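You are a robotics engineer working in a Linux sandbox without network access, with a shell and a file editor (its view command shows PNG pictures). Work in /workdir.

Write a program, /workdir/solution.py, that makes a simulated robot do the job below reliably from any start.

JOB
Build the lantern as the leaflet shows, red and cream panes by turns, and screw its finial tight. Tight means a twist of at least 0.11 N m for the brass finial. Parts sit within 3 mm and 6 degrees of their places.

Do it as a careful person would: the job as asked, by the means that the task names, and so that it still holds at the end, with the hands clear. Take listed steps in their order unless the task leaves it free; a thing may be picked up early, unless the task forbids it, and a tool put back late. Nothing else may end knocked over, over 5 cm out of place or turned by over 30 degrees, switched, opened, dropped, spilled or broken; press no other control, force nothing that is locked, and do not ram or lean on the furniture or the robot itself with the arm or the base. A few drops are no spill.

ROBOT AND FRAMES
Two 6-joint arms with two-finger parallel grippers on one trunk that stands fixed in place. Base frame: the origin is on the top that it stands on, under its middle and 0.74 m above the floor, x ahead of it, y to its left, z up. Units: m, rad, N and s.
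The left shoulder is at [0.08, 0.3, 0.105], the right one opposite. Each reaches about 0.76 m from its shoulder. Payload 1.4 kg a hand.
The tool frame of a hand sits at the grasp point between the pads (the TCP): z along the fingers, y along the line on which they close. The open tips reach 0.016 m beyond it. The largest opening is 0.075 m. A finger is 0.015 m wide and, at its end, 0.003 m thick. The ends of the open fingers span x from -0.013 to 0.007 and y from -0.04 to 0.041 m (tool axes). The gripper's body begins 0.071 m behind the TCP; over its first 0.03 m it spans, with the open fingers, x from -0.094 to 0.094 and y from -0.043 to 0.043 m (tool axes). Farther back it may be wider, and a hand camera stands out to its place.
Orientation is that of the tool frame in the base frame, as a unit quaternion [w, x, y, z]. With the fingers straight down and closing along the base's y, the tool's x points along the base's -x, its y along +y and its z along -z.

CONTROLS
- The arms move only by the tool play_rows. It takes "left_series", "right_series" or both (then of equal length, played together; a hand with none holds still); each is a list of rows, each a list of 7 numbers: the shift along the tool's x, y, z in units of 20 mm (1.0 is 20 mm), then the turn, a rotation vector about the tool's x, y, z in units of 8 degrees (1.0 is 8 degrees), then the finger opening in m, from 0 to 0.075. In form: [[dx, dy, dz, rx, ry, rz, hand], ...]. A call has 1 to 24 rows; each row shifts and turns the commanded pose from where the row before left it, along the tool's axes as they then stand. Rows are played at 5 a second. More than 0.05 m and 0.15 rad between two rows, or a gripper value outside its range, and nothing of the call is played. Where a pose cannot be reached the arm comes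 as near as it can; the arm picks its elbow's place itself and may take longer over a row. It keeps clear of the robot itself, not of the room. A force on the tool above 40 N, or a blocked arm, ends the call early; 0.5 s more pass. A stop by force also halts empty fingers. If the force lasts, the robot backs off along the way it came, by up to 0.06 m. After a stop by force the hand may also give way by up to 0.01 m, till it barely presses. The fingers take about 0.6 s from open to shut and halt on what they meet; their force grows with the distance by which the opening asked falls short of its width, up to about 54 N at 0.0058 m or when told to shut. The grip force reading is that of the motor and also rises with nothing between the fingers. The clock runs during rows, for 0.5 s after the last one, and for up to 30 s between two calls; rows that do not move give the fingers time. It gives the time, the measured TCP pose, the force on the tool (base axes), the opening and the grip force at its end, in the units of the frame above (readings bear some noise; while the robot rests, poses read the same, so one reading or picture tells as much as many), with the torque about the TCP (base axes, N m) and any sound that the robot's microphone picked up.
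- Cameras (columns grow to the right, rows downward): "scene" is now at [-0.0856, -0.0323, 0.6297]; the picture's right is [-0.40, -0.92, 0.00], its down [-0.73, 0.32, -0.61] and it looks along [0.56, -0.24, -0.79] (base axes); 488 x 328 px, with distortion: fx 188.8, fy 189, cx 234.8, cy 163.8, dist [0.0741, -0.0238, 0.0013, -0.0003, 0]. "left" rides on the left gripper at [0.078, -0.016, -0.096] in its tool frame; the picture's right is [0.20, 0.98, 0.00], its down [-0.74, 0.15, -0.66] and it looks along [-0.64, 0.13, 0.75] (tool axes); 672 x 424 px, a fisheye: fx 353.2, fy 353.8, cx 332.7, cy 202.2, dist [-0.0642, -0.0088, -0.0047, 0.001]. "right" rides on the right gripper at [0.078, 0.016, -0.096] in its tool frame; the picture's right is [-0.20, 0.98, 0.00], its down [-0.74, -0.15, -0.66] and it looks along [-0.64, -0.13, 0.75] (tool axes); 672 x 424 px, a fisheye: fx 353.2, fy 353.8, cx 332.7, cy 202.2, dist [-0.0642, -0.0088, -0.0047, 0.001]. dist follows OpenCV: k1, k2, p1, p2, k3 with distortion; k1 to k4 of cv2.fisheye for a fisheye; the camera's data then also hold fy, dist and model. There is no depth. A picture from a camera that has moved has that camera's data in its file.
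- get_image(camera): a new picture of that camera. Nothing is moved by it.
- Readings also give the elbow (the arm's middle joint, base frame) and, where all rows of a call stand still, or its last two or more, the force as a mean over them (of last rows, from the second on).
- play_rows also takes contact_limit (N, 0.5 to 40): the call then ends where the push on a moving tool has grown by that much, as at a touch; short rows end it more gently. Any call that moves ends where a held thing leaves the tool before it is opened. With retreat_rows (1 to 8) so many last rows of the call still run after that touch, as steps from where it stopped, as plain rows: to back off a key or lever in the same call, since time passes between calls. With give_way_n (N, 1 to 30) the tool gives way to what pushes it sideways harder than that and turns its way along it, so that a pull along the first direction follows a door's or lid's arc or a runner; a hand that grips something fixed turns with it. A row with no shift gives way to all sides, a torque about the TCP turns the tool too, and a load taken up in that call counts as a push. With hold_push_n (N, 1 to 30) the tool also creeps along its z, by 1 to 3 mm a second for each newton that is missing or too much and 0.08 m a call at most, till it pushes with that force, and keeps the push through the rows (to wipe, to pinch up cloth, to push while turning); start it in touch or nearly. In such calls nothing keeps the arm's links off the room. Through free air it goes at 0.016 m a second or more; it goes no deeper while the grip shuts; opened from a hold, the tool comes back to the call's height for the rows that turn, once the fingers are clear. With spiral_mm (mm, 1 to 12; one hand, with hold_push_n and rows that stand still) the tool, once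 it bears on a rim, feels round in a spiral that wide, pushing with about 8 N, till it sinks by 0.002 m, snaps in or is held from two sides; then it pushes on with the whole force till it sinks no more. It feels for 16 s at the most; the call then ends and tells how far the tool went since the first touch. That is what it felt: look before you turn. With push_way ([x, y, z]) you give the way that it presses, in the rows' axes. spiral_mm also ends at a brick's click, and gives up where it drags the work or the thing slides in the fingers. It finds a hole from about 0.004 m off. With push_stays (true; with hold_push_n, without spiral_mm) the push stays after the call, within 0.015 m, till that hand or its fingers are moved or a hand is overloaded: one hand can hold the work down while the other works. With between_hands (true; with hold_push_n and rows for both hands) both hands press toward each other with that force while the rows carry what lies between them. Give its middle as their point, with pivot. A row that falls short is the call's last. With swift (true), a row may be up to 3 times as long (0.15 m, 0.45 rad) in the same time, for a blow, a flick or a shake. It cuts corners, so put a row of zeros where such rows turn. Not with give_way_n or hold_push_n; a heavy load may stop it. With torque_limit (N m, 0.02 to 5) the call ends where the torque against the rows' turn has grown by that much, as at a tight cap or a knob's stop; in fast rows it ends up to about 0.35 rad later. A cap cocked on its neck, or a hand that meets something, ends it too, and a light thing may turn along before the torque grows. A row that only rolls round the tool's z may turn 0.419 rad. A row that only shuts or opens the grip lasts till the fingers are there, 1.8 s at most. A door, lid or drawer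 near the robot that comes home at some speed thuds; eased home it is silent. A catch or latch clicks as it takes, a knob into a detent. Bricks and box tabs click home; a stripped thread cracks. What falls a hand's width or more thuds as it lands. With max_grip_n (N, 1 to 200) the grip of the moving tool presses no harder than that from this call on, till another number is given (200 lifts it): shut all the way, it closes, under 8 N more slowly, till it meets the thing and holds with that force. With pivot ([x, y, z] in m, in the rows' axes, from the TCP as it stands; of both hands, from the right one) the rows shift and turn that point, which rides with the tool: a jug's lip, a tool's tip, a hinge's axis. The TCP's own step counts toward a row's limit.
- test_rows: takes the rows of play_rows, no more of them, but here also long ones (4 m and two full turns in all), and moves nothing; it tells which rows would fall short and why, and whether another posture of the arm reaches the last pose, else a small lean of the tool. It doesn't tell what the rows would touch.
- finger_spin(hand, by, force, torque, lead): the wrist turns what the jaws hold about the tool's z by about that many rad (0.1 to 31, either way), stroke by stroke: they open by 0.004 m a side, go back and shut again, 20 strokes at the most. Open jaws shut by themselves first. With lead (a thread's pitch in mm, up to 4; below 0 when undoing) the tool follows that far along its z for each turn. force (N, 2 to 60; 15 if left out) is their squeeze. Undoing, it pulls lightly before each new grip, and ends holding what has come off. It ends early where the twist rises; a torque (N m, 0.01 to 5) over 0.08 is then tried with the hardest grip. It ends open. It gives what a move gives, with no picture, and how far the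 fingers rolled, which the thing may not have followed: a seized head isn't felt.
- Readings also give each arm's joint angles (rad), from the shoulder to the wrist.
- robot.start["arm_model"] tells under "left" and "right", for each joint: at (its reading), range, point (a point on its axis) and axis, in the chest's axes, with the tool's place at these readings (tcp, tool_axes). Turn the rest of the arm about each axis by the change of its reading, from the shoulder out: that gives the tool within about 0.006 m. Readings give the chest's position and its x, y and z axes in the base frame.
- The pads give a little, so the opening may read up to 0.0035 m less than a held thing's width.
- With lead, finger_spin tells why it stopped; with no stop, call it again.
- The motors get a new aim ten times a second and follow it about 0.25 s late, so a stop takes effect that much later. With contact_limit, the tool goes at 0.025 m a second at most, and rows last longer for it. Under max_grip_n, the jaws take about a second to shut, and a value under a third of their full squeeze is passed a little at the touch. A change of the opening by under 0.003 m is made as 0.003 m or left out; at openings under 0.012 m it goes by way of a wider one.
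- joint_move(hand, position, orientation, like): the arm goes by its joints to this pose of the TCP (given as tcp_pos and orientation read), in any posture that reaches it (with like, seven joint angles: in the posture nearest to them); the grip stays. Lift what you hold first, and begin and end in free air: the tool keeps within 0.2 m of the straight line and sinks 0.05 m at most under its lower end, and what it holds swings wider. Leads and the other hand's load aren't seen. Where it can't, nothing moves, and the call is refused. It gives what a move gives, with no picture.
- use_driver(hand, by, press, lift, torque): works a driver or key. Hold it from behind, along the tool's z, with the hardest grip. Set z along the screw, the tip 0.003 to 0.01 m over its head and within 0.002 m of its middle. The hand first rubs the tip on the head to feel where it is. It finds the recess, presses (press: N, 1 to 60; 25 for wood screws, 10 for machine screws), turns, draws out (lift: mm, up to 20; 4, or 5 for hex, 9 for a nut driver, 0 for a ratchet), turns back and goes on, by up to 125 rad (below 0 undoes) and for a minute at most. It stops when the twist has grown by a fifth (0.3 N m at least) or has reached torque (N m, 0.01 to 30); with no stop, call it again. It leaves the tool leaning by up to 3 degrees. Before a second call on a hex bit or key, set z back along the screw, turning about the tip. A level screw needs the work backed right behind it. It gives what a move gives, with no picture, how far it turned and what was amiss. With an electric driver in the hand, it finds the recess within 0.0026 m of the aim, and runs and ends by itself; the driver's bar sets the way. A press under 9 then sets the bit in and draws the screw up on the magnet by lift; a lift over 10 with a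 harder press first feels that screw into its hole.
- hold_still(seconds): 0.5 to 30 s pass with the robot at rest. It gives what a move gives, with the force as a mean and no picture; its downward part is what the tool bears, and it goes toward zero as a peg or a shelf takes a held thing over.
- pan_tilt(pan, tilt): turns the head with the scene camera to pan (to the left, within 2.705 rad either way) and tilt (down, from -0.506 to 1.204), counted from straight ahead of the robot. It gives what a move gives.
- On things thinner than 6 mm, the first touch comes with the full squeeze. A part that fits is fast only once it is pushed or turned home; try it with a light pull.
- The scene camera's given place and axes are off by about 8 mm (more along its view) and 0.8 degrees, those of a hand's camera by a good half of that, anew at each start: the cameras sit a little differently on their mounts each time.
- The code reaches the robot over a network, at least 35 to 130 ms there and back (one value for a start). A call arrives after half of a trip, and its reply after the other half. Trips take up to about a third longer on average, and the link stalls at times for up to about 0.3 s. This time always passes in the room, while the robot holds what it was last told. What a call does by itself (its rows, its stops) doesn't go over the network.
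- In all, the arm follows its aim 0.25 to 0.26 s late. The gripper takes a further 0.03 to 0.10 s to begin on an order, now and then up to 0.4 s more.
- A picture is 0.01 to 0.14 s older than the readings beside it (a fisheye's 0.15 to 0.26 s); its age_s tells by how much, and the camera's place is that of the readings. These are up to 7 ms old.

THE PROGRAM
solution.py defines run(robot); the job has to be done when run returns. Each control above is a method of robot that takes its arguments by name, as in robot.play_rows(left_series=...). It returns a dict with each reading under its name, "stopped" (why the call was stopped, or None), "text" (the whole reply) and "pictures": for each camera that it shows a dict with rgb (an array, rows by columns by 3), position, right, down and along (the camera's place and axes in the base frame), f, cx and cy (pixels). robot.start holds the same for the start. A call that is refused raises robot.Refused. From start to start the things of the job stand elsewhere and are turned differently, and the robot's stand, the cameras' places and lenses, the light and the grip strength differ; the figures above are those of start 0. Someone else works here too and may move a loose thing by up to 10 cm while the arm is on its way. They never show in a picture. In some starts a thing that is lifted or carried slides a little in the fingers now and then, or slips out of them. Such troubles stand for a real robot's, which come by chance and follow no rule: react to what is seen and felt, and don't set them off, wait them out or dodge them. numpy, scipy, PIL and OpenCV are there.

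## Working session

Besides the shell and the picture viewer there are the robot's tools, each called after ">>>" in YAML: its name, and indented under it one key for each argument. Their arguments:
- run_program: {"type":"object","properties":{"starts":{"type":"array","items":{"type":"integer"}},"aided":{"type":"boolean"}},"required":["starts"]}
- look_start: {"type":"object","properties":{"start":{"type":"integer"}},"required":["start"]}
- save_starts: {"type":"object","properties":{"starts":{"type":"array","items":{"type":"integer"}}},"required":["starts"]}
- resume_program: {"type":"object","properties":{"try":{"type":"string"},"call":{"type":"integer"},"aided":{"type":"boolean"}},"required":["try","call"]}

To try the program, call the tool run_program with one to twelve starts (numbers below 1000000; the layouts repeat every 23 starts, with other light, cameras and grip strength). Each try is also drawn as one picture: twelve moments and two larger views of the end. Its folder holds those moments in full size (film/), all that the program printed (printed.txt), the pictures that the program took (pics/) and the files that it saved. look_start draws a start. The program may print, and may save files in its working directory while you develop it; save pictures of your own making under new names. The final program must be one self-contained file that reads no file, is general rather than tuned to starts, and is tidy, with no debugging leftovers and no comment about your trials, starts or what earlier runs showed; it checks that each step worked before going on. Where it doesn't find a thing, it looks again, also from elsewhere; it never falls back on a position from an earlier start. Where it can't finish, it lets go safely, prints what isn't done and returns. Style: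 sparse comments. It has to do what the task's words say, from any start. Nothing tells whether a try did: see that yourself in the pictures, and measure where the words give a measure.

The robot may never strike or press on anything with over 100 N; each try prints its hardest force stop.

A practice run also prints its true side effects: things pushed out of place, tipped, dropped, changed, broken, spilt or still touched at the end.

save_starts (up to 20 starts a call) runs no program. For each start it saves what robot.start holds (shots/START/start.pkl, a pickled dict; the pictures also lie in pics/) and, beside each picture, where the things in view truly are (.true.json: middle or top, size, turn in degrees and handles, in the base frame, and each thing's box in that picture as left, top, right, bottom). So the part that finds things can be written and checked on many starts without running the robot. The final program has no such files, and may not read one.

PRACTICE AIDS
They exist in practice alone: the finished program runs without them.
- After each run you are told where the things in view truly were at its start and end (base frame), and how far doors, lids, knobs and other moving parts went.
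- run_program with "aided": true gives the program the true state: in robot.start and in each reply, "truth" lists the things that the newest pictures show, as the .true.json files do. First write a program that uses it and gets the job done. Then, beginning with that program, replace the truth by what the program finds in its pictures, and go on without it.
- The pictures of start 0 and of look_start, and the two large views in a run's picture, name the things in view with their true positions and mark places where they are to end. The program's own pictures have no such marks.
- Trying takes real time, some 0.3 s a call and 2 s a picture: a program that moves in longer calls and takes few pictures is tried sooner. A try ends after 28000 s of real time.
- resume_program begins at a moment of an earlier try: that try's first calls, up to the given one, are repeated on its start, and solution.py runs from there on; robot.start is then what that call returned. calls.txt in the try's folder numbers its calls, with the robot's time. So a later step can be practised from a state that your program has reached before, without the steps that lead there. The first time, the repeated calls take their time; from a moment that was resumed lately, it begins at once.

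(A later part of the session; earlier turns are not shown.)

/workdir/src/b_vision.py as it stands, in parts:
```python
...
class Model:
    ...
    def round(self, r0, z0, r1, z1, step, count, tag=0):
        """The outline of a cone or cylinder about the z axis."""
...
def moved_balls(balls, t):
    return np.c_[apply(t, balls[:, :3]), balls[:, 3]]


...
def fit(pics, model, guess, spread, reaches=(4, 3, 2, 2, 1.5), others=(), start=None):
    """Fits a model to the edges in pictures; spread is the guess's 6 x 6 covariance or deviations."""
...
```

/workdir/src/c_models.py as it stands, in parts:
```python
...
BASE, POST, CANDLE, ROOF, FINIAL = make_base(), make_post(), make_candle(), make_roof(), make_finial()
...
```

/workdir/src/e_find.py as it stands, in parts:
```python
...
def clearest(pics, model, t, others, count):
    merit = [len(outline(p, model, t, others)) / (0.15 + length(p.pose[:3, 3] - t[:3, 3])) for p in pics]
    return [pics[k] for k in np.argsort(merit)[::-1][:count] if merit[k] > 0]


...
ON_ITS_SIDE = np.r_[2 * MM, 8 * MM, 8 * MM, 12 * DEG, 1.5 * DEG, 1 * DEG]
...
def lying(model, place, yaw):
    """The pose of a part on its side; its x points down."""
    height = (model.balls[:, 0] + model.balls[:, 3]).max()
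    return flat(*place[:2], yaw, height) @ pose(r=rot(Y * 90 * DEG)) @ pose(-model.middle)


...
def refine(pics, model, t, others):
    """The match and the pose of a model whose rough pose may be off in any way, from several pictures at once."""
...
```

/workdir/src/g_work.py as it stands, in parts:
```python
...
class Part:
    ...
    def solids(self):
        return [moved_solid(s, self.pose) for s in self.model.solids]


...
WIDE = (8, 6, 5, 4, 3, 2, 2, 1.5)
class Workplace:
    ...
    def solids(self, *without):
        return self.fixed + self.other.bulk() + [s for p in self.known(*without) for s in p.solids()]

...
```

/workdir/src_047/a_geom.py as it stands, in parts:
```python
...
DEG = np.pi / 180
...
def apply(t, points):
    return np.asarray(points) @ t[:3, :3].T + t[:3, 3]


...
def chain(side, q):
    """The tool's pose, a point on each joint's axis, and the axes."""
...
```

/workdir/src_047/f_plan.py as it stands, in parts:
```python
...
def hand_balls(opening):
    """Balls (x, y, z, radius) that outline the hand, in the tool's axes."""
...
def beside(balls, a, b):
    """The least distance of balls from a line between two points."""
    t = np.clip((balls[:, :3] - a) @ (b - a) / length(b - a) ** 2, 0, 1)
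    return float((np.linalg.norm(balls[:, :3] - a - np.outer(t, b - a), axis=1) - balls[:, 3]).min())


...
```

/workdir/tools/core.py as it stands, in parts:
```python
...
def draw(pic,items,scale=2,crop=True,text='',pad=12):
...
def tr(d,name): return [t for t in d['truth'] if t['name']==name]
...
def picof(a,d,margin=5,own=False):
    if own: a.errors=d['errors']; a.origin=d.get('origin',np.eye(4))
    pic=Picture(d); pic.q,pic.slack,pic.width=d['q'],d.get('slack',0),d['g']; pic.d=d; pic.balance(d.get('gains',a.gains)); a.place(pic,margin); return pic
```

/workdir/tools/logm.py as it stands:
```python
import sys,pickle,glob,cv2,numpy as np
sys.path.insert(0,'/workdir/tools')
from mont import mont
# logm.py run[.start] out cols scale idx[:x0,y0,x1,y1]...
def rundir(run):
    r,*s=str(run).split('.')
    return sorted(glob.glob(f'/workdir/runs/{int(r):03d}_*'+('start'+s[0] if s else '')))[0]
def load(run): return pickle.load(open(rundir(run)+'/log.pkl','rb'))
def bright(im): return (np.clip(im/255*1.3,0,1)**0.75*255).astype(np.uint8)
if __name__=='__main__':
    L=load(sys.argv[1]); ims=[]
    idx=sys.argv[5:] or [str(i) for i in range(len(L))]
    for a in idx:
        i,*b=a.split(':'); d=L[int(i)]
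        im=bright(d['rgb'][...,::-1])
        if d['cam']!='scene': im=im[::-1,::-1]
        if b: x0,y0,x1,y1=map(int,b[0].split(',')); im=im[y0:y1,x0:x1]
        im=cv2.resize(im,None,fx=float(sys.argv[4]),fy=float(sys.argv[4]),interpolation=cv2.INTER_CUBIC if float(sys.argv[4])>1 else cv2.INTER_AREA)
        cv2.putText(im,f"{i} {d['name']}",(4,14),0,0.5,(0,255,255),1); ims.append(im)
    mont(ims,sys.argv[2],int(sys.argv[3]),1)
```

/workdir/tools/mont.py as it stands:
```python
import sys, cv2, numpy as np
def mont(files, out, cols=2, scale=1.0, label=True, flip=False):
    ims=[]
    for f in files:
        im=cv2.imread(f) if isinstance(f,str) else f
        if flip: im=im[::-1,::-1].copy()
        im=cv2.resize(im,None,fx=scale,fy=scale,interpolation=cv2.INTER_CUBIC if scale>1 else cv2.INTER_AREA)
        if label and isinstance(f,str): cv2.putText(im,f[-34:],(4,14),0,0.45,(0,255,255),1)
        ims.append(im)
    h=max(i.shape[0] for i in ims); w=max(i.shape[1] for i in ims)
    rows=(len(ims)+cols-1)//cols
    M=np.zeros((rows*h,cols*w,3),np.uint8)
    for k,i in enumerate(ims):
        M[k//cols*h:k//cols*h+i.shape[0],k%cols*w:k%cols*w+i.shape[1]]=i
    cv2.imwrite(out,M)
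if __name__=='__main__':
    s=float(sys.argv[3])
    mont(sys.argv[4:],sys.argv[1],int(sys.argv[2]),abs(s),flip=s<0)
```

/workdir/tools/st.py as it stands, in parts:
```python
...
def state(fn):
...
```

>>> run_program:
  starts: [46,50]
  aided: true

```text
start 46: the program ran to its end; ended at 378 s after 185 calls; force stops 0; side effects: none; picture: runs/048_start46/film.png
truly, at the start (base frame, m): lantern base middle [0.372, -0.174, 0.016], turned 179.0 degrees; electric candle middle [0.133, -0.448, 0.033], turned -54.0 degrees; lantern post middle [0.207, 0.069, 0.075], turned -90.0 degrees; red silk pane middle [0.227, -0.382, 0.069], turned -90.0 degrees; lantern post middle [0.207, 0.023, 0.075], turned -90.0 degrees; cream silk pane middle [0.362, -0.382, 0.069], turned -90.0 degrees; lantern post middle [0.207, -0.023, 0.075], turned -90.0 degrees; red silk pane middle [0.272, -0.382, 0.069], turned -90.0 degrees; lantern post middle [0.253, 0.069, 0.075], turned -90.0 degrees; cream silk pane middle [0.407, -0.382, 0.069], turned -90.0 degrees; lantern post middle [0.253, 0.023, 0.075], turned -90.0 degrees; red silk pane middle [0.317, -0.382, 0.069], turned -90.0 degrees; lantern post middle [0.253, -0.023, 0.075], turned -90.0 degrees; cream silk pane middle [0.455, -0.382, 0.069], turned -90.0 degrees; lantern roof middle [0.37, 0.024, 0.034], turned -95.0 degrees; brass finial middle [0.34, -0.464, 0.012], turned -85.0 degrees
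truly, at the end (base frame, m): lantern base middle [0.372, -0.174, 0.016], turned 179.0 degrees; electric candle middle [0.233, -0.116, 0.019], turned 132.0 degrees; lantern post middle [0.207, 0.069, 0.075], turned -90.0 degrees; red silk pane middle [0.227, -0.382, 0.069], turned -90.0 degrees; lantern post middle [0.207, 0.023, 0.075], turned -90.0 degrees; cream silk pane middle [0.362, -0.382, 0.069], turned -90.0 degrees; lantern post middle [0.207, -0.023, 0.075], turned -90.0 degrees; red silk pane middle [0.272, -0.382, 0.069], turned -90.0 degrees; lantern post middle [0.253, 0.069, 0.075], turned -90.0 degrees; cream silk pane middle [0.407, -0.382, 0.069], turned -90.0 degrees; lantern post middle [0.253, 0.023, 0.075], turned -90.0 degrees; red silk pane middle [0.317, -0.382, 0.069], turned -90.0 degrees; lantern post middle [0.253, -0.023, 0.075], turned -90.0 degrees; cream silk pane middle [0.455, -0.382, 0.069], turned -90.0 degrees; lantern roof middle [0.37, 0.024, 0.034], turned -95.0 degrees; brass finial middle [0.34, -0.464, 0.012], turned -85.0 degrees
Setback: the candle is not where it was.
Setback: the hand was stopped on its way.
Setback: the hand was stopped on its way.
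Setback: the candle is not where it was.
Not done: 1 x roof not fitted, 1 x candle not fitted, 1 x finial not fitted, 6 x post not fitted, 6 x pane not fitted, finial not tight.
t378 c185

start 50: the program ran to its end; ended at 327 s after 167 calls; force stops 0; side effects: none; picture: runs/048_start50/film.png
truly, at the start (base frame, m): lantern base middle [0.397, -0.191, 0.016], turned -82.0 degrees; electric candle middle [0.177, -0.232, 0.033], turned 150.0 degrees; lantern post middle [0.207, 0.069, 0.075], turned -90.0 degrees; red silk pane middle [0.227, -0.382, 0.069], turned -90.0 degrees; lantern post middle [0.207, 0.023, 0.075], turned -90.0 degrees; cream silk pane middle [0.362, -0.382, 0.069], turned -90.0 degrees; lantern post middle [0.207, -0.023, 0.075], turned -90.0 degrees; red silk pane middle [0.272, -0.382, 0.069], turned -90.0 degrees; lantern post middle [0.253, 0.069, 0.075], turned -90.0 degrees; cream silk pane middle [0.407, -0.382, 0.069], turned -90.0 degrees; lantern post middle [0.253, 0.023, 0.075], turned -90.0 degrees; red silk pane middle [0.317, -0.382, 0.069], turned -90.0 degrees; lantern post middle [0.253, -0.023, 0.075], turned -90.0 degrees; cream silk pane middle [0.452, -0.382, 0.069], turned -90.0 degrees; lantern roof middle [0.409, 0.035, 0.034], turned -171.0 degrees; brass finial middle [0.366, -0.474, 0.012], turned -16.0 degrees
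truly, at the end (base frame, m): lantern base middle [0.397, -0.191, 0.016], turned -82.0 degrees; electric candle middle [0.442, -0.184, 0.041], turned 75.0 degrees; lantern post middle [0.207, 0.069, 0.075], turned -90.0 degrees; red silk pane middle [0.227, -0.382, 0.069], turned -90.0 degrees; lantern post middle [0.207, 0.023, 0.075], turned -90.0 degrees; cream silk pane middle [0.362, -0.382, 0.069], turned -90.0 degrees; lantern post middle [0.207, -0.023, 0.075], turned -90.0 degrees; red silk pane middle [0.272, -0.382, 0.069], turned -90.0 degrees; lantern post middle [0.253, 0.069, 0.075], turned -90.0 degrees; cream silk pane middle [0.407, -0.382, 0.069], turned -90.0 degrees; lantern post middle [0.253, 0.023, 0.075], turned -90.0 degrees; red silk pane middle [0.317, -0.382, 0.069], turned -90.0 degrees; lantern post middle [0.253, -0.023, 0.075], turned -90.0 degrees; cream silk pane middle [0.452, -0.382, 0.069], turned -90.0 degrees; lantern roof middle [0.409, 0.035, 0.034], turned -171.0 degrees; brass finial middle [0.366, -0.474, 0.012], turned -16.0 degrees
Setback: the candle is not where it was.
Setback: the candle is not where it was.
Setback: the candle is not where it was.
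Setback: the candle is not where it was.
Not done: 1 x roof not fitted, 1 x candle not fitted, 1 x finial not fitted, 6 x post not fitted, 6 x pane not fitted, finial not tight.
t327 c167
```

```bash
cd /workdir; for d in runs/048*; do echo == $d; cut -c1-230 $d/trace.txt; done
```

```text
== runs/048_start46
* survey t11 c6
TAKE candle [ 120.1 -449.8] tilt 8 h 0.040 w 38 lean 0 t69 c43
  see 18 [-0.  -0.3  0.9 -0.1  0.2  0.2] 0.89/113 true-est [12.7  1.9  0.3] tilt 0/0.5
  see 19 [-0.1 -1.   0.4 -0.3  0.1  0. ] 0.79/112 true-est [12.8  2.7 -0.1] tilt 0/0.8
  held 20 slid 0.4 [-0.3 -0.1  0.2 -0.  -0.   0. ] 0.75/96 used true-est [12.1  3.7  0.4] tilt 0/0.7
  taken  0.0367 15.8
 PUT t96 c53
! DROP at row 5 of 24
   [put candle 106.0]
  DONE the candle is not where it was no truth
! Lost('the candle is not where it was') t108 c57 < work:2589 build_frame:2388 fill:2331 install:2315 put:2218 _dbring:2832 bring:2161 travel:1609 check_grip:1616
* regain t108 c57
  locate base  [-0.1 -0.4  0.3 -0.1  0.1  0. ] None true-est [12.6  2.3 -0.3] tilt 0/0.2
  locate roof  [-0.3 -1.   1.6  0.1 -0.1  0.1] None true-est [11.7  2.3 -1.6] tilt 0/0.2
  scour candle 21 33
   refine 13 [ 265. -467.   19.] -> [ 266.3 -468.2   18.4] lean 90.0 0.84
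   refine 13 [ 265. -464.   34.] -> [ 266.3 -468.2   18.3] lean 90.2 0.84
   refine 13 [ 244. -467.   34.] -> [ 266.5 -468.3   17.5] lean 90.1 0.84
   refine 13 [ 249.7 -465.8   19.3] -> [ 266.5 -468.2   18. ] lean 89.5 0.88
   refine 17 [ 266.5 -468.2   18. ] -> [ 249.4 -466.8   18.6] lean 89.5 0.70
  locate candle  [ -20.2   31.8 -162.   -98.2  -21.4  142.7] None true-est [32.6  0.7  0.4] tilt 90/89.5
  locate finial  [ 0.3 -0.3  0.   0.   0.  -0. ] None true-est [13.5  1.9  0.5] tilt 90/90.0
TAKE candle [ 280.4 -469. ] tilt 56 h 0.035 w 38 lean 89 t186 c93
  see 38 [-1.5  1.  -0.2  0.9  0.2 -0. ] 0.68/93 true-est [32.4  1.6 -0.8] tilt 90/89.5
  see 39 [-0.2  0.4 -0.4 -0.1 -0.2 -0. ] 0.61/90 true-est [32.1  2.1 -0.9] tilt 90/89.4
  held 40 slid 3.8 [-1.2 -0.6  3.4  0.  -0.1 -0. ] 0.73/75 used true-est [30.5  0.6  1.7] tilt 90/89.7
  taken  0.0371 16.2
 SET [ 258.1 -272.2    0. ] lean 0 yaw -7 t230 c104
   [set candle 243.8] right hand out of reach, approached as far as the arm can: row 13 (row 13: the arm would meet the robot's body; short by 0.004 m and 0.017 rad)
  set the hand was stopped on its way true-est [32.1  4.1 14.1] tilt 90/89.4 t246 c108
! Trouble('the hand was stopped on its way') t246 c108 < work:2589 build_frame:2388 fill:2331 install:2314 fetch:2281 restand:2275 set_down:2117 travel:1610
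* regain t246 c108
  locate base  [-0.8  0.5 -0.   0.2 -0.  -0.1] None true-est [13.4  2.8 -0.3] tilt 0/0.2
  locate roof  [ 0.1  1.5 -0.5 -0.   0.   0. ] None true-est [12.2  0.9 -1. ] tilt 0/0.1
  locate finial  [-0.2 -0.5 -2.2  0.   0.  -0. ] None no truth
 SET [ 258.1 -272.2    0. ] lean 0 yaw -7 t294 c137
   [set candle 300.4] right hand out of reach, approached as far as the arm can: row 18 (row 18: the arm would meet the robot's body; short by 0.005 m and 0.017 rad)
  set the hand was stopped on its way no truth t302 c140
! Trouble('the hand was stopped on its way') t302 c140 < work:2589 build_frame:2387 put_away:2133 set_down:2117 travel:1610
* regain t302 c140
  locate base  [ 2.3 -0.1 -0.3 -0.2 -0.2  0.2] None true-est [12.2  0.9  0.1] tilt 0/0.1
  locate roof  [-0.8 -0.9 -0.8  0.1  0.1 -0.3] None true-est [12.5  2.1 -0.2] tilt 0/0.1
  locate finial  [-0.6  1.6  2.3  0.   0.  -0. ] None no truth
 SET [240.7 -99.4   0. ] lean 0 yaw 48 t348 c169
  held 67 slid 0.4 [ 0.  0. -0.  0.  0.  0.] 0.30/79 kept true-est [ 11.8   0.3 -17.5] tilt 179/0.5
  set  true-est [ -3.6 -17.3   3. ] tilt 179/0.0 t366 c181
TAKE candle [256.6 -82.7] tilt -8 h 0.040 w 38 lean 0 t366 c181
  see 68 [ 3.3 -3.3  0.2  0.   0.   0. ] 0.02/117 true-est [-28.3 -33.5 -13.2] tilt 90/0.0
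  taken the candle is not where it was 0.0602 0.2
! Lost('the candle is not where it was') t374 c183 < work:2589 build_frame:2388 fill:2331 install:2314 fetch:2282 take:2028 approach:2019 see:1971
* stand_down t374 c183
base [0.372, -0.174] 179.0 | po5 [221  27 -17] 0 | pa0 [165 112 -15] 0 | po5 [180  49 -17] 0 | pa1 [146  -6 -15] 0 | po5 [140  71 -17] 0 | pa1 [147 -96 -15] 0 | po5 [198 -14 -17] 0 | pa1 [145  39 -15] 0 | po5 [158   9 -17] 0 | pa1
== runs/048_start50
* survey t11 c6
TAKE candle [ 190.3 -230.9] tilt 8 h 0.040 w 38 lean 0 t71 c42
  see 18 [ 0.6  0.3 -0.5  0.3 -0.2 -0. ] 0.81/113 true-est [-13.8  -1.3   0.4] tilt 0/0.1
  see 19 [ 0.8 -0.5  0.2  0.1 -0.1 -1.4] 0.50/111 true-est [-14.5  -0.8   0.2] tilt 0/0.3
  held 20 slid 0.6 [-0.2  0.1  0.2 -0.1 -0.5  0. ] 0.67/94 used true-est [-14.4  -1.1   0.6] tilt 1/0.3
  taken  0.0366 18.2
 PUT t94 c52
! DROP at row 7 of 11
   [put candle 102.1]
  DONE the candle is not where it was no truth
! Lost('the candle is not where it was') t104 c56 < work:2589 build_frame:2388 fill:2331 install:2315 put:2218 _dbring:2832 bring:2161 travel:1609 check_grip:1616
* regain t104 c56
  locate base  [-0.   0.1  0.4 -0.  -0.1  0. ] None true-est [-13.9   0.6  -0.4] tilt 0/0.1
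  locate roof  [-0.9 -0.9 -0.3  0.1 -0.   0.1] None true-est [-14.6   1.1   0.3] tilt 0/0.1
  scour candle 21 33
   refine 13 [ 409.3 -189.8   70.7] -> [ 431.  -189.6   55.7] lean 165.1 0.45
  locate candle the candle is not where it was [0. 0. 0. 0. 0. 0.] None true-est [ 32.7   5.8 -30.7] tilt 106/0.3
! Lost('the candle is not where it was') t175 c93 < regain:2582 locate:1776 scour:1766
* regain t175 c93
  locate base  [ 1.   0.2  0.4  0.   0.  -0. ] None true-est [-14.5  -0.2  -0.8] tilt 0/0.1
  locate roof  [ 1.1  2.   2.6  0.1 -0.3  0. ] None true-est [-15.2  -1.   -2.4] tilt 0/0.3
  scour candle 38 50
   refine 13 [ 409.3 -189.8   70.7] -> [ 412.4 -191.2   33.2] lean 179.8 0.44
   refine 17 [ 412.4 -191.2   33.2] -> [ 410.2 -187.3   34.3] lean 179.4 0.39
  locate candle the candle is not where it was [0. 0. 0. 0. 0. 0.] None true-est [ 32.7   5.8 -30.7] tilt 106/0.3
! Lost('the candle is not where it was') t248 c129 < regain:2582 locate:1776 scour:1766
* regain t248 c129
  locate base  [-0.7 -0.  -0.4 -0.1  0.1  0.1] None true-est [-14.    0.2  -0.3] tilt 0/0.0
  locate roof  [-1.7 -1.3 -0.8 -0.   0.2 -0.1] None true-est [-13.9   0.5  -1.6] tilt 0/0.2
  scour candle 55 67
   refine 13 [ 409.3 -189.8   70.7] -> [ 411.3 -191.8   34.3] lean 179.7 0.43
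  locate candle the candle is not where it was [0. 0. 0. 0. 0. 0.] None true-est [ 32.7   5.8 -30.7] tilt 106/0.3
! Lost('the candle is not where it was') t321 c165 < regain:2582 locate:1776 scour:1766
* stand_down t321 c165
base [0.397, -0.191] -82.0 | po3 [212 152 -17] 0 | pa5 [178 -86 -15] 0 | po4 [ 184 -127  -17] 0 | pa5 [128  39 -15] 0 | po4 [167 -85 -17] 0 | pa5 [162 -44 -15] 0 | po3 [206 106 -17] 0 | pa5 [111  81 -15] 0 | po3 [160 113 -17] 0 | 
```

View /workdir/runs/048_start46/film.png

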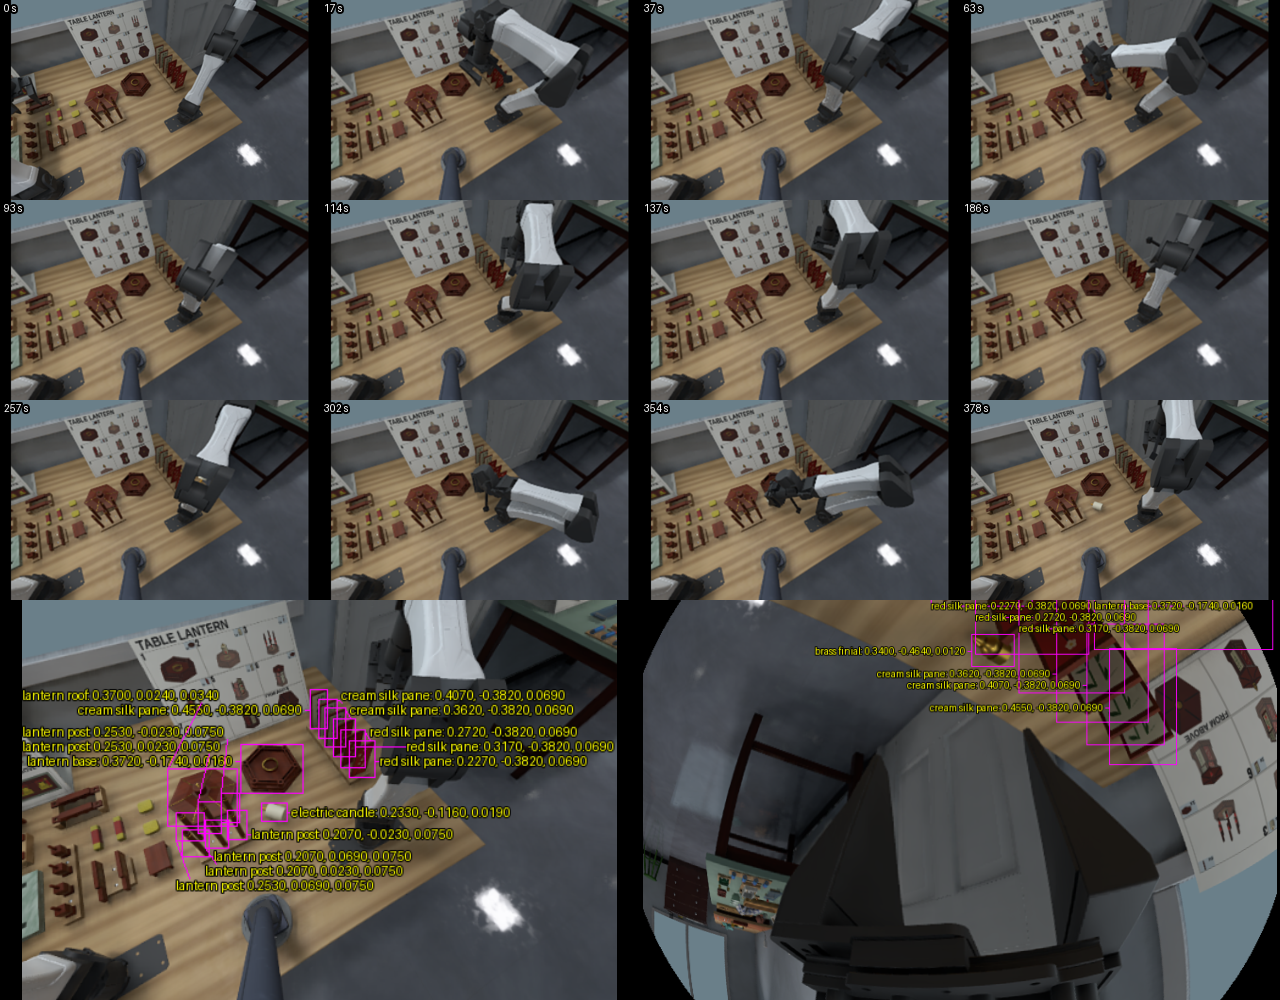

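```bash
cd /workdir; head -48 runs/044_start34/trace.txt | cut -c1-200; grep -B6 -A8 "Lost('the pane" runs/040_start17/trace.txt | cut -c1-200 | head -40; cat tools/stray2.py tools/st.py; sed -n 13,60p tools/core.py | cut -c1-250
```

```text
* survey t11 c6
TAKE candle [ 433.5 -594.8] tilt 16 h 0.040 w 38 lean 0 t70 c42
  see 18 [ 1.5  0.2 -1.6 -0.2  0.2  0.2] 0.59/111 true-est [2.  4.5 2. ] tilt 0/0.1
  see 19 [-0.4  0.3  0.6 -0.1  0.2  0.5] 0.57/111 true-est [2.3 4.1 1.5] tilt 0/0.1
  held 20 slid 1.1 [-0.8  0.   0.8 -0.   0.   0. ] 0.69/95 used true-est [1.2 5.4 1.2] tilt 1/0.7
  taken  0.0368 16.5
 PUT t100 c56
   [put candle 103.5] stopped in row 4 (right hand): the held thing left the tool; the commanded pose is now the measured one
  DONE the candle is not where it was no truth
! Lost('the candle is not where it was') t106 c59 < work:2558 build_frame:2358 fill:2307 install:2291 put:2195 _dbring:2796 bring:2139 travel:1602 check_grip:1609
* regain t106 c59
  locate base  [-0.2  0.7 -0.3  0.2  0.2  0.1] None true-est [1.1 2.5 0.3] tilt 0/0.3
  locate roof  [ 0.5 -0.3  0.7 -0.1 -0.1 -0.1] None true-est [-1.5  5.  -0.7] tilt 0/0.1
  locate candle  [ -37.9   42.5 -120.5   14.6   14.   -10.4] None true-est [1.7 5.7 1.7] tilt 0/0.3
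  locate finial  [ 0.5 -0.3 -0.4  0.   0.  -0. ] None no truth
TAKE candle [ 425.5 -596.8] tilt 16 h 0.040 w 38 lean 0 t144 c87
  see 34 [ 0.9  0.8 -0.4  0.1 -0.1  4. ] 0.67/111 true-est [0.8 5.  2.1] tilt 0/0.4
  see 35 [-0.   0.9 -0.6 -0.1  0.1  5.9] 0.67/112 true-est [0.9 4.1 2.7] tilt 0/0.3
  held 36 slid 0.3 [-0.2 -0.   0.4  0.   0.4 -0. ] 0.66/96 used true-est [1.1 4.6 1.3] tilt 0/0.3
  taken  0.0371 16.6
 PUT t166 c97
  lantern 37 [ 0.9 -0.7  0.4 -0.2 -0.2 -0.1] 0.95/265 true-est [ 0.1  2.9 -0.1]
  held 37 slid 0.2 [-0. -0.  0.  0.  0.  0.] 0.67/96 kept true-est [-0.8  1.5  0.9] tilt 1/0.6
  lantern 38 [-0.5  0.  -0.3 -0.   0.1  0.1] 0.96/256 true-est [0.6 3.  0.2]
  held 38 slid 0.3 [-0. -0.  0.  0.  0.  0.] 0.66/95 kept true-est [-0.1  1.1  1.5] tilt 1/0.7
  lower [ 1.  -1.1 13. ] -> [0.1 0.3 8.6] False F 4.0 t187 c116
  lower [ 0.5 -2.4 11.9] -> [-0.5 -0.5  3. ] True F -0.9 t200 c132
  lower [-0.1 -0.4 -0.2] -> [ 0.1 -1.2 -0.4] False F 4.9 t206 c138
  lantern 39 [ 1.1 -0.5  0.8 -0.  -0.1 -0.1] 0.92/308 true-est [-0.6  3.2 -0.5]
  DONE  true-est [-0.  1.  0.] tilt 0/0.0
* draw_base_near t213 c143
TAKE base [ 232.6 -320.2] tilt 4 h 0.038 w 46 lean 0 t213 c143
  see 40 [-1.1  0.9 -0.9  0.1  0.   0.1] 0.90/275 true-est [ 1.3 -0.6  0.9] tilt 0/0.1
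  see 41 [ 0.6 -0.3  0.1 -0.1 -0.1  0.1] 0.83/246 true-est [ 0.6 -0.5  0.8] tilt 0/0.1
  held 42 slid 0.4 [-0.   0.4  0.   0.   0.  -0. ] 0.68/313 used true-est [ 1.8  0.2 -0.6] tilt 1/0.8
  taken  0.0458 34.8
 SET [ 328.5 -328.2    0. ] lean 0 yaw -6 t236 c158
   [set base 238.7] stopped in row 5 (right hand): the held thing left the tool; the commanded pose is now the measured one
  set the base is not where it was no truth t241 c161
! Lost('the base is not where it was') t241 c161 < work:2558 build_frame:2360 draw_base_near:2279 set_down:2095 travel:1602 check_grip:1609
* regain t241 c161
  locate base  [-56.3   2.3 -34.9  -0.2   2.6  13. ] None true-est [1.4 0.3 0.9] tilt 0/0.1
  locate roof  [-1.2  0.9 -0.7  0.   0.2 -0. ] None true-est [0.4 1.7 0.5] tilt 0/0.1
  locate finial  [ 0.8 -0.4 -0.  -0.   0.1  0. ] None no truth
* draw_base_near t281 c189
TAKE base [ 276.1 -321.5] tilt 4 h 0.038 w 46 lean 0 t281 c189
  see 56 [-0.1  0.  -0.2  0.  -0.1 -0. ] 0.88/276 true-est [1.6 0.3 1.1] tilt 0/0.1
  see 57 [ 0.3  0.1  0.5 -0.1 -0.1  0.1] 0.80/266 true-est [1.3 0.2 0.6] tilt 0/0.1
  taken  0.0041 51.0
 PUT t751 c612
   [put pane 761.1] stopped in row 6 (right hand): the held thing left the tool; the commanded pose is now the measured one
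  DONE the hand was stopped on its way no truth
! Trouble('the hand was stopped on its way') t761 c613 < work:2148 build_frame:1972 fill:1934 install:1928 put:1825 travel:1411
* regain t761 c613
! Lost('the pane is not where it was') t762 c614 < regain:2127 check_grip:1743
* regain t762 c614
  locate base  [ 0.2 -1.2  0.3 -0.   0.1 -0.1] None true-est [-0.9  0.8 -0.3] tilt 0/0.2
  locate roof  [-2.3  0.8  0.   0.  -0.   0.1] None true-est [2.2 1.5 0. ] tilt 0/0.0
  locate finial  [ 1.1  1.1  2.3 -0.   0.   0. ] None true-est [1.9 0.9 2.1] tilt 90/89.9
  locate pane the pane is not to be seen [0. 0. 0. 0. 0. 0.] None true-est [42.8  0.4  0.4] tilt 0/2.2
! Trouble('the pane is not to be seen') t801 c642 < regain:2140 locate:1543 found:1349
* stand_down t801 c642
base [0.274, -0.14] 38.0 | po4 [1 0 0] 0 | pa0 [-1 -1  0] 0 | po5 [ 1 -1  0] 0 | pa4 [143 -49 -15] 0 | po0 [0 0 0] 0 | pa4 [ 0 -1  0] 0 | po3 [0 0 0] 0 | pa4 [171 -13 -15] 0 | po2 [-1  0  0] 0 | pa3 [
from st import *
import time
CASES=[('043.2','c336',67,'pane'),('043.2','c519',98,'pane'),('043.2','c745',196,'pane'),('043.2','c800',221,'pane'),('043.2','c829',234,'pane'),('040.17','c614',91,'pane')]
if len(sys.argv)>1: CASES=[CASES[int(k)] for k in sys.argv[1:]]
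for run,st,i,name in CASES:
    w=state(rundir(run)+'/state_%s.pkl'%st); L=load(run); a=w.arm
    pics=[picof(a,d,6,own=True) for d in L[i:i+13]]; a.q=pics[-1].q
    c=[p for p in w.parts if p.name==name and p.host is None]; part=c[0] if c else w.panes[2]; t0=time.time()
    known=[moved_balls(p.model.balls,p.pose) for p in w.parts if p is not part]
    ts=strays(pics,part.model,known,part.pose[:3,3]); print(run,st,len(ts),'%.1fs'%(time.time()-t0))
    for t in ts:
        t0=time.time(); m,p=refine(pics,part.model,t,w.solids(part))
        print('  ',(apply(t,part.model.middle)*1e3).round(1),round(lean(t)/DEG),'->',(apply(p,part.model.middle)*1e3).round(1),round(lean(p)/DEG,1),p[2,:3].round(3),'%.2f'%m,'%.1fs'%(time.time()-t0))
from core import *
class FakeRobot:
    Refused=KeyError
    start={s+k:v for s in('left','right') for k,v in {'_joint angles':[0,.4,0,1.3,1.3,1.5,0],'_contact_force':[0]*3,'_torque':[0]*3,'_gripper_width':.075}.items()}
def state(fn):
    d=pickle.load(open(fn,'rb')); w=Job(FakeRobot()); w.__dict__.update(d.get('extra',{}))
    w.fixed,w.in_hand=d['fixed'],d['in_hand']
    w.other.q=w.other.motors(reaching('left',.24,40,.225,0,19))[0]
    for a,v in zip((w.other,w.arm),d['arms']): a.__dict__.update(v)
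    w.parts=[Part(n,globals()[m],t) for n,m,t,h in d['parts']]
    for p,(n,m,t,h) in zip(w.parts,d['parts']): p.host=None if h is None else w.rack if h=='rack' else w.parts[h]
    if 'racks' in d: w.rack.place,w.post_rack.place=d['racks']
    one=lambda n:[p for p in w.parts if p.name==n]
    w.base,w.roof,w.candle,w.finial=(one(n)[0] for n in('base','roof','candle','finial')); w.posts,w.panes=one('post'),one('pane')
    w.held=None if d['held'] is None else w.parts[d['held']]; return w
def why(room,q):
    t,p,_=chain(room.arm.side,room.arm.links(q)); hand=moved_balls(room.balls,room.stand@t); p=apply(room.stand,p)
    b=np.vstack([hand,strung(p[1],p[2],8,.034)[2:],strung(p[2],p[3],8,.036),strung(p[3],p[4],3,.04)])
    d=np.maximum.reduceat(room.planes[:,:3]@b[:,:3].T-room.planes[:,3:],room.firsts)-b[:,3]; i,j=np.unravel_index(d.argmin(),d.shape)
    return 'solid %d ball %d/%d %s at %s d %.4f own %.4f'%(i,j,len(hand),room.balls[j] if j<len(hand) else '',b[j],d.min(),min(beside(hand,p[1],p[2]),beside(hand,p[0]*[1,1,0],p[0]+.02*Z))-.046)
        else:
            mk=outline(pic,it[0],it[1]); u=pic.project(apply(it[1],mk[:,:3])); h=np.full(len(u),2)
        allu.append(u)
        for q,k in zip(u,h):
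            x,y=np.rint((q+0.5)*scale-0.5).astype(int); cv2.circle(im,(int(x),int(y)),1 if scale>1.5 else 0,[(255,0,255),(0,255,0),(255,255,0)][int(k)],-1)
    if crop and len(allu) and len(np.vstack(allu)):
        u=np.vstack(allu); a=np.maximum((u.min(0)-pad)*scale,0).astype(int); b=((u.max(0)+pad)*scale).astype(int); im=im[a[1]:b[1],a[0]:b[0]]
    im=np.ascontiguousarray(im[::-1,::-1] if pic.fisheye else im)
    cv2.putText(im,text,(3,12),0,0.42,(0,255,255),1); return im
def tr(d,name): return [t for t in d['truth'] if t['name']==name]
class _R: pass
def offline_arm(side='right'):
    r=_R(); r.start={side+'_joint angles':[0,.4,0,1.3,1.3,1.5,0],side+'_contact_force':[0]*3,side+'_torque':[0]*3,side+'_gripper_width':.075}
    return Arm(r,side)
def picof(a,d,margin=5,own=False):
    if own: a.errors=d['errors']; a.origin=d.get('origin',np.eye(4))
    pic=Picture(d); pic.q,pic.slack,pic.width=d['q'],d.get('slack',0),d['g']; pic.d=d; pic.balance(d.get('gains',a.gains)); a.place(pic,margin); return pic
```

```bash
cd /workdir/tools; cat > t1.py <<'E'
from st import *
run='048.46'; w=state(rundir(run)+'/state_c57.pkl'); L=load(run); a=w.arm
pics=[picof(a,d,6,own=True) for d in L[21:38]]; a.q=pics[-1].q
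print([ (t['centre'],t['tilt'],t['yaw']) for t in tr(L[36],'electric candle')])
others=w.solids(w.candle)
t=lying(CANDLE,(.2665,-.4682),3*DEG+np.pi)
ims=[]
for yaw in (0,np.pi):
  for x in (.2665,.2494):
    t=lying(CANDLE,(x,-.4682),yaw-4*DEG)
    fs=[fit(p,CANDLE,t,ON_ITS_SIDE/4,WIDE,others) for p in pics[-4:]]
    print(yaw,x,[(round(f.match,2),f.seen) for f in fs],apply(fs[0].pose,CANDLE.middle))
    m,p=refine(pics,CANDLE,t,others); print('  refine',round(m,2),apply(p,CANDLE.middle),p[:3,2])
    ims+=[draw(p,[(CANDLE,f.pose)],3,pad=25) for p,f in zip(pics[-4:],fs)]
cv2.imwrite('/workdir/view/a.png',mont(ims,4))
E
python3 t1.py
```

```text
[([0.281, -0.466, 0.019], 90, -95.0)]
0 0.2665 [(0.76, 92), (0.79, 91), (0.42, 108), (0.63, 110)] [ 0.2655 -0.468   0.0192]
  refine 0.7 [ 0.2494 -0.4668  0.0187] [-0.9974  0.0714  0.0076]
0 0.2494 [(0.27, 92), (0.23, 91), (0.2, 108), (0.22, 110)] [ 0.2565 -0.4677  0.0197]
  refine 0.7 [ 0.2494 -0.4667  0.0188] [-0.9975  0.0709 -0.0031]
3.141592653589793 0.2665 [(0.21, 109), (0.19, 108), (0.25, 91), (0.25, 96)] [ 0.2651 -0.4682  0.0194]
  refine 0.72 [ 0.2494 -0.4667  0.0186] [-0.9971  0.0753  0.0063]
3.141592653589793 0.2494 [(0.69, 109), (0.76, 94), (0.52, 94), (0.69, 96)] [ 0.2492 -0.4665  0.0191]
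  refine 0.66 [ 0.2656 -0.468   0.0191] [ 0.9967 -0.0806 -0.005 ]Traceback (most recent call last):
  File "/workdir/tools/t1.py", line 15, in <module>
    cv2.imwrite('/workdir/view/a.png',mont(ims,4))
                                      ~~~~^^^^^^^
  File "/workdir/tools/mont.py", line 15, in mont
    cv2.imwrite(out,M)
    ~~~~~~~~~~~^^^^^^^
cv2.error: OpenCV(4.12.0) :-1: error: (-5:Bad argument) in function 'imwrite'
> Overload resolution failed:
>  - Expected 'filename' to be a str or path-like object
>  - Expected 'filename' to be a str or path-like object
```

View /workdir/view/a.png

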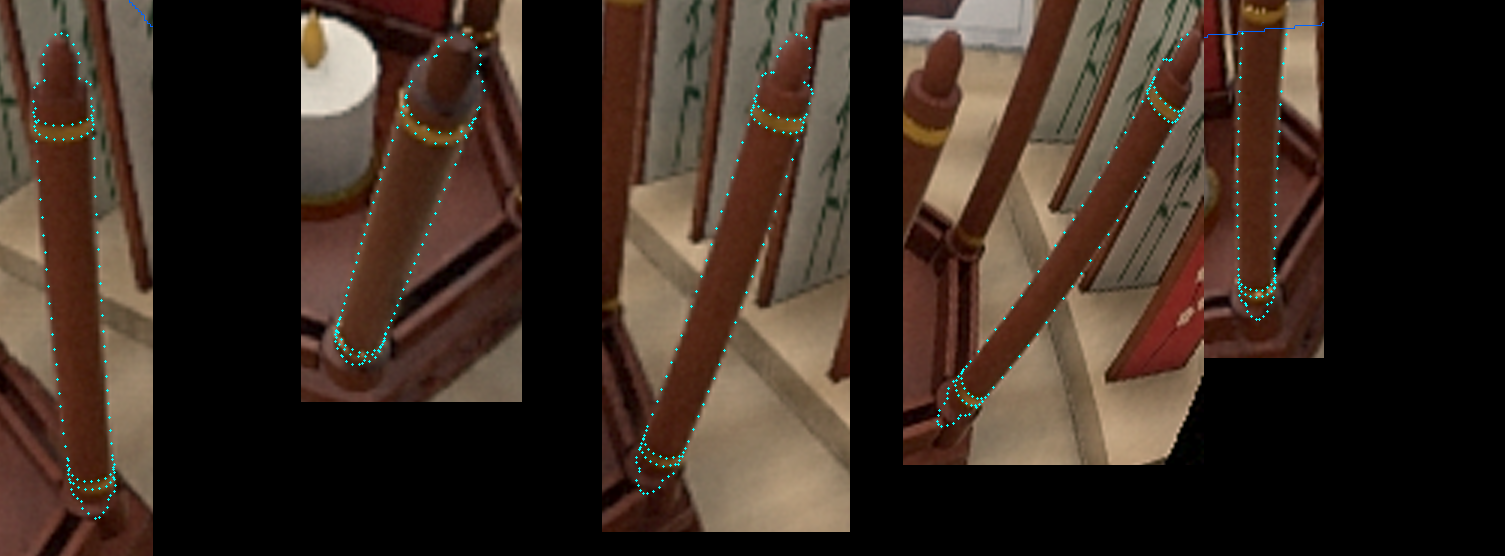

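```bash
cd /workdir/tools; cat mont.py | head -5; cat > t1.py <<'E'
from st import *
run='048.46'; w=state(rundir(run)+'/state_c57.pkl'); L=load(run); a=w.arm
pics=[picof(a,d,6,own=True) for d in L[21:38]]; a.q=pics[-1].q
others=w.solids(w.candle)
ims=[]
t=lying(CANDLE,(.2665,-.4682),-4*DEG)
ps=clearest(pics,CANDLE,t,others,5); print([pics.index(p)+21 for p in ps])
for yaw,x in ((0,.2665),(np.pi,.2494)):
    t=lying(CANDLE,(x,-.4682),yaw-4*DEG)
    fs=[fit(p,CANDLE,t,ON_ITS_SIDE/4,WIDE,others) for p in ps]
    print(yaw,x,[(round(f.match,2),f.seen) for f in fs],apply(fs[0].pose,CANDLE.middle))
    ims+=[draw(p,[(CANDLE,f.pose)],2.2,pad=22) for p,f in zip(ps,fs)]
mont(ims,'/workdir/view/a.png',5)
E
python3 t1.py
```

```text
import sys, cv2, numpy as np
def mont(files, out, cols=2, scale=1.0, label=True, flip=False):
    ims=[]
    for f in files:
        im=cv2.imread(f) if isinstance(f,str) else f
[37, 36, 34, 35, 29]
0 0.2665 [(0.63, 110), (0.42, 108), (0.76, 92), (0.79, 91), (0.92, 78)] [ 0.2662 -0.4683  0.0185]
3.141592653589793 0.2494 [(0.69, 96), (0.52, 94), (0.69, 109), (0.76, 94), (0.79, 73)] [ 0.2498 -0.4668  0.0185]
```

View /workdir/view/a.png

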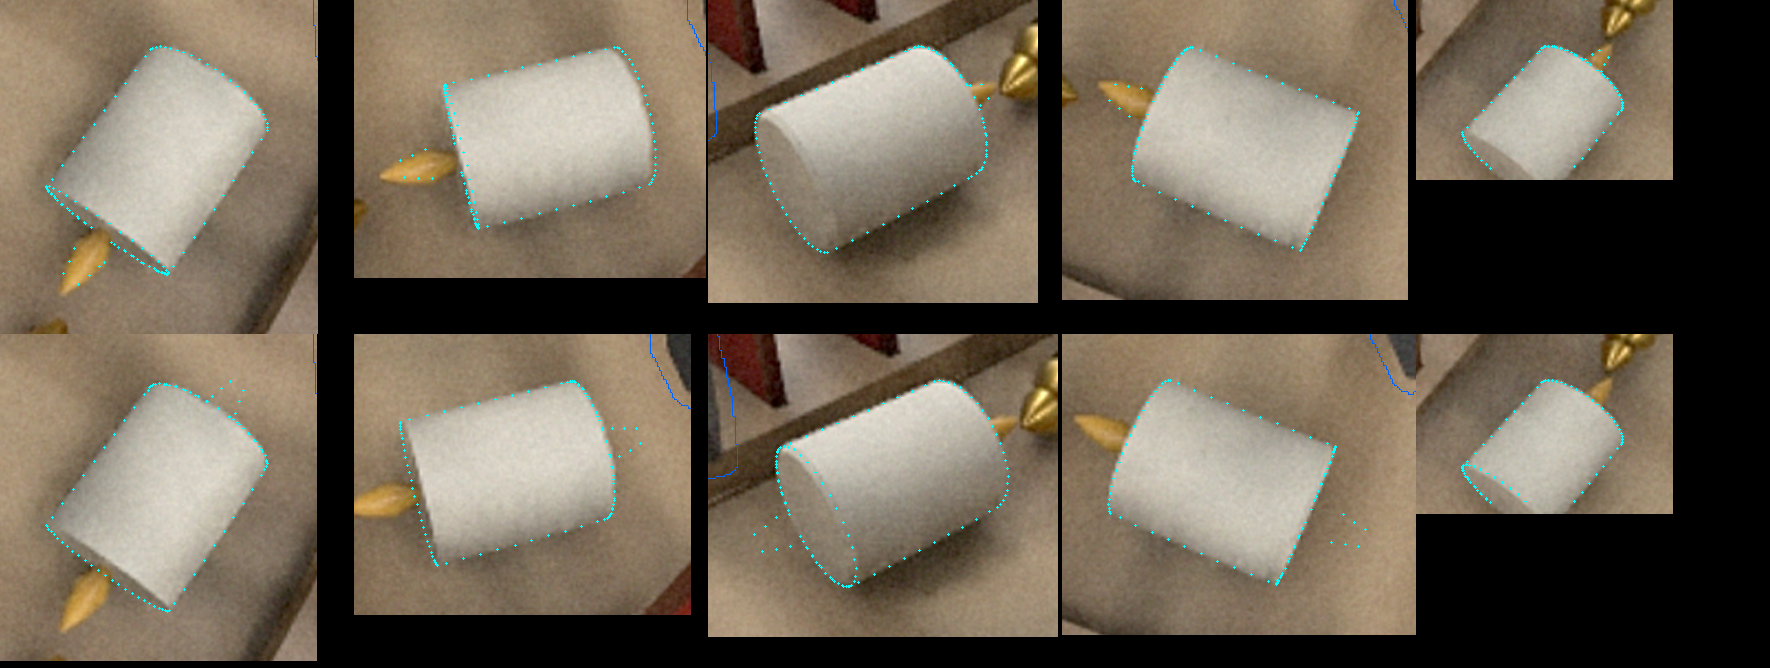

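```bash
cd /workdir/tools; cat > t2.py <<'E'
from st import *
import glob
for fn in sorted(glob.glob('/workdir/runs/0[234]*/rec.pkl')):
    R=pickle.load(open(fn,'rb'))
    for i,r in enumerate(R):
        if any("robot's body" in e or 'itself' in e for e in r['extra']):
            print(fn.split('/')[3],i,r['name'],(r['q']/DEG).round(),[e[:150] for e in r['extra']][:1])
            t,p,_=chain(r['side'],r['q']); hb=moved_balls(hand_balls(round(r['g'],3)),t)
            print('   tcp',t[:3,3],'z',t[:3,2],'own %.3f %.3f'%(beside(hb,p[1],p[2]),beside(hb,p[0]*[1,1,0],p[0]+.02*Z)), 'tcp to upper %.3f'%beside(np.r_[t[:3,3],0][None],p[1],p[2]))
w=state(rundir('048.46')+'/state_c108.pkl'); R=pickle.load(open(rundir('048.46')+'/rec.pkl','rb'))
for i,r in enumerate(R):
    if r['name']=='set candle' : print(i,r['t'],(r['q']/DEG).round(),None if r['aim'] is None else (r['aim']/DEG).round(),r['tool'][:3,3])
L=load('048.50'); ims=[draw(picof(w.arm,d,6,own=True),[],1,False) for d in L[34:38]]; mont(ims,'/workdir/view/a.png',2)
E
python3 t2.py
```

```text
048_start46 65 set candle [ 30. -64. 164.  28. 120.  26.] ["right hand out of reach, approached as far as the arm can: row 13 (row 13: the arm would meet the robot's body; short by 0.004 m and 0.017 rad)"]
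   tcp [ 0.2574 -0.2628  0.0684] z [ 0.8423 -0.0901 -0.5314] own 0.077 0.076 tcp to upper 0.186
048_start46 84 set candle [ 30. -64. 163.  28. 120.  27.] ["right hand out of reach, approached as far as the arm can: row 18 (row 18: the arm would meet the robot's body; short by 0.005 m and 0.017 rad)"]
   tcp [ 0.2582 -0.2639  0.0707] z [ 0.8449 -0.099  -0.5257] own 0.078 0.077 tcp to upper 0.186
64 240.3 [-16. -42. 140.  44.  60.  58.] [ 30. -66. 165.  29. 119.  25.] [ 0.2723 -0.2435  0.1485]
65 243.8 [ 30. -64. 164.  28. 120.  26.] [ 30. -66. 165.  29. 119.  25.] [ 0.2471 -0.2704  0.0586]
66 244.6 [ 30. -64. 164.  28. 120.  26.] None [ 0.2478 -0.27    0.0593]
67 245.7 [ 30. -64. 164.  28. 120.  26.] [ 30. -64. 163.  28. 120.  26.] [ 0.2477 -0.27    0.0593]
84 300.4 [ 30. -64. 163.  28. 120.  27.] [ 30. -66. 165.  29. 119.  25.] [ 0.2483 -0.2714  0.0612]
85 301.2 [ 30. -64. 163.  28. 120.  26.] None [ 0.2483 -0.2704  0.0613]
86 302.4 [ 30. -64. 163.  28. 120.  26.] [ 30. -64. 163.  28. 121.  27.] [ 0.2481 -0.2701  0.0611]
103 353.0 [ 48. -43. 163.   1.  89.   2.] [ 48. -43. 163.  -1.  89.   3.] [ 0.2324 -0.109   0.0567]
104 354.1 [ 48. -43. 162.   0.  89.   2.] [ 48. -43. 163.  -1.  89.   3.] [ 0.2333 -0.1079  0.0581]
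105 356.1 [ 48. -40. 164.  -6.  90.   3.] [ 48. -39. 166.  -6.  90.   3.] [ 0.2393 -0.1009  0.0538]
106 356.9 [ 48. -39. 164.  -7.  90.   2.] [ 48. -38. 164.  -6.  90.   3.] [ 0.24   -0.0997  0.0542]
107 357.6 [ 48. -39. 164.  -8.  89.   2.] [ 48. -38. 164.  -7.  90.   2.] [ 0.2414 -0.0978  0.0544]
108 358.4 [ 48. -38. 164.  -9.  89.   2.] [ 48. -37. 164.  -8.  89.   2.] [ 0.2437 -0.096   0.0542]
109 359.2 [ 48. -36. 164. -11.  89.   2.] [ 48. -36. 164.  -9.  89.   2.] [ 0.2461 -0.0933  0.0541]
110 360.1 [ 48. -36. 164. -11.  90.   2.] [ 48. -37. 164. -11.  89.   2.] [ 0.2467 -0.0932  0.0549]
111 362.0 [ 48. -37. 164. -11.  90.   2.] [ 48. -37. 164. -11.  89.   2.] [ 0.2467 -0.0931  0.0552]
112 363.2 [ 48. -36. 164. -11.  90.   2.] [ 48. -37. 164. -11.  89.   2.] [ 0.2467 -0.0931  0.055 ]
113 365.5 [ 48. -42. 157.   1.  89.   2.] [ 48. -42. 155.   2.  90.   2.] [ 0.2456 -0.0938  0.0923]
```

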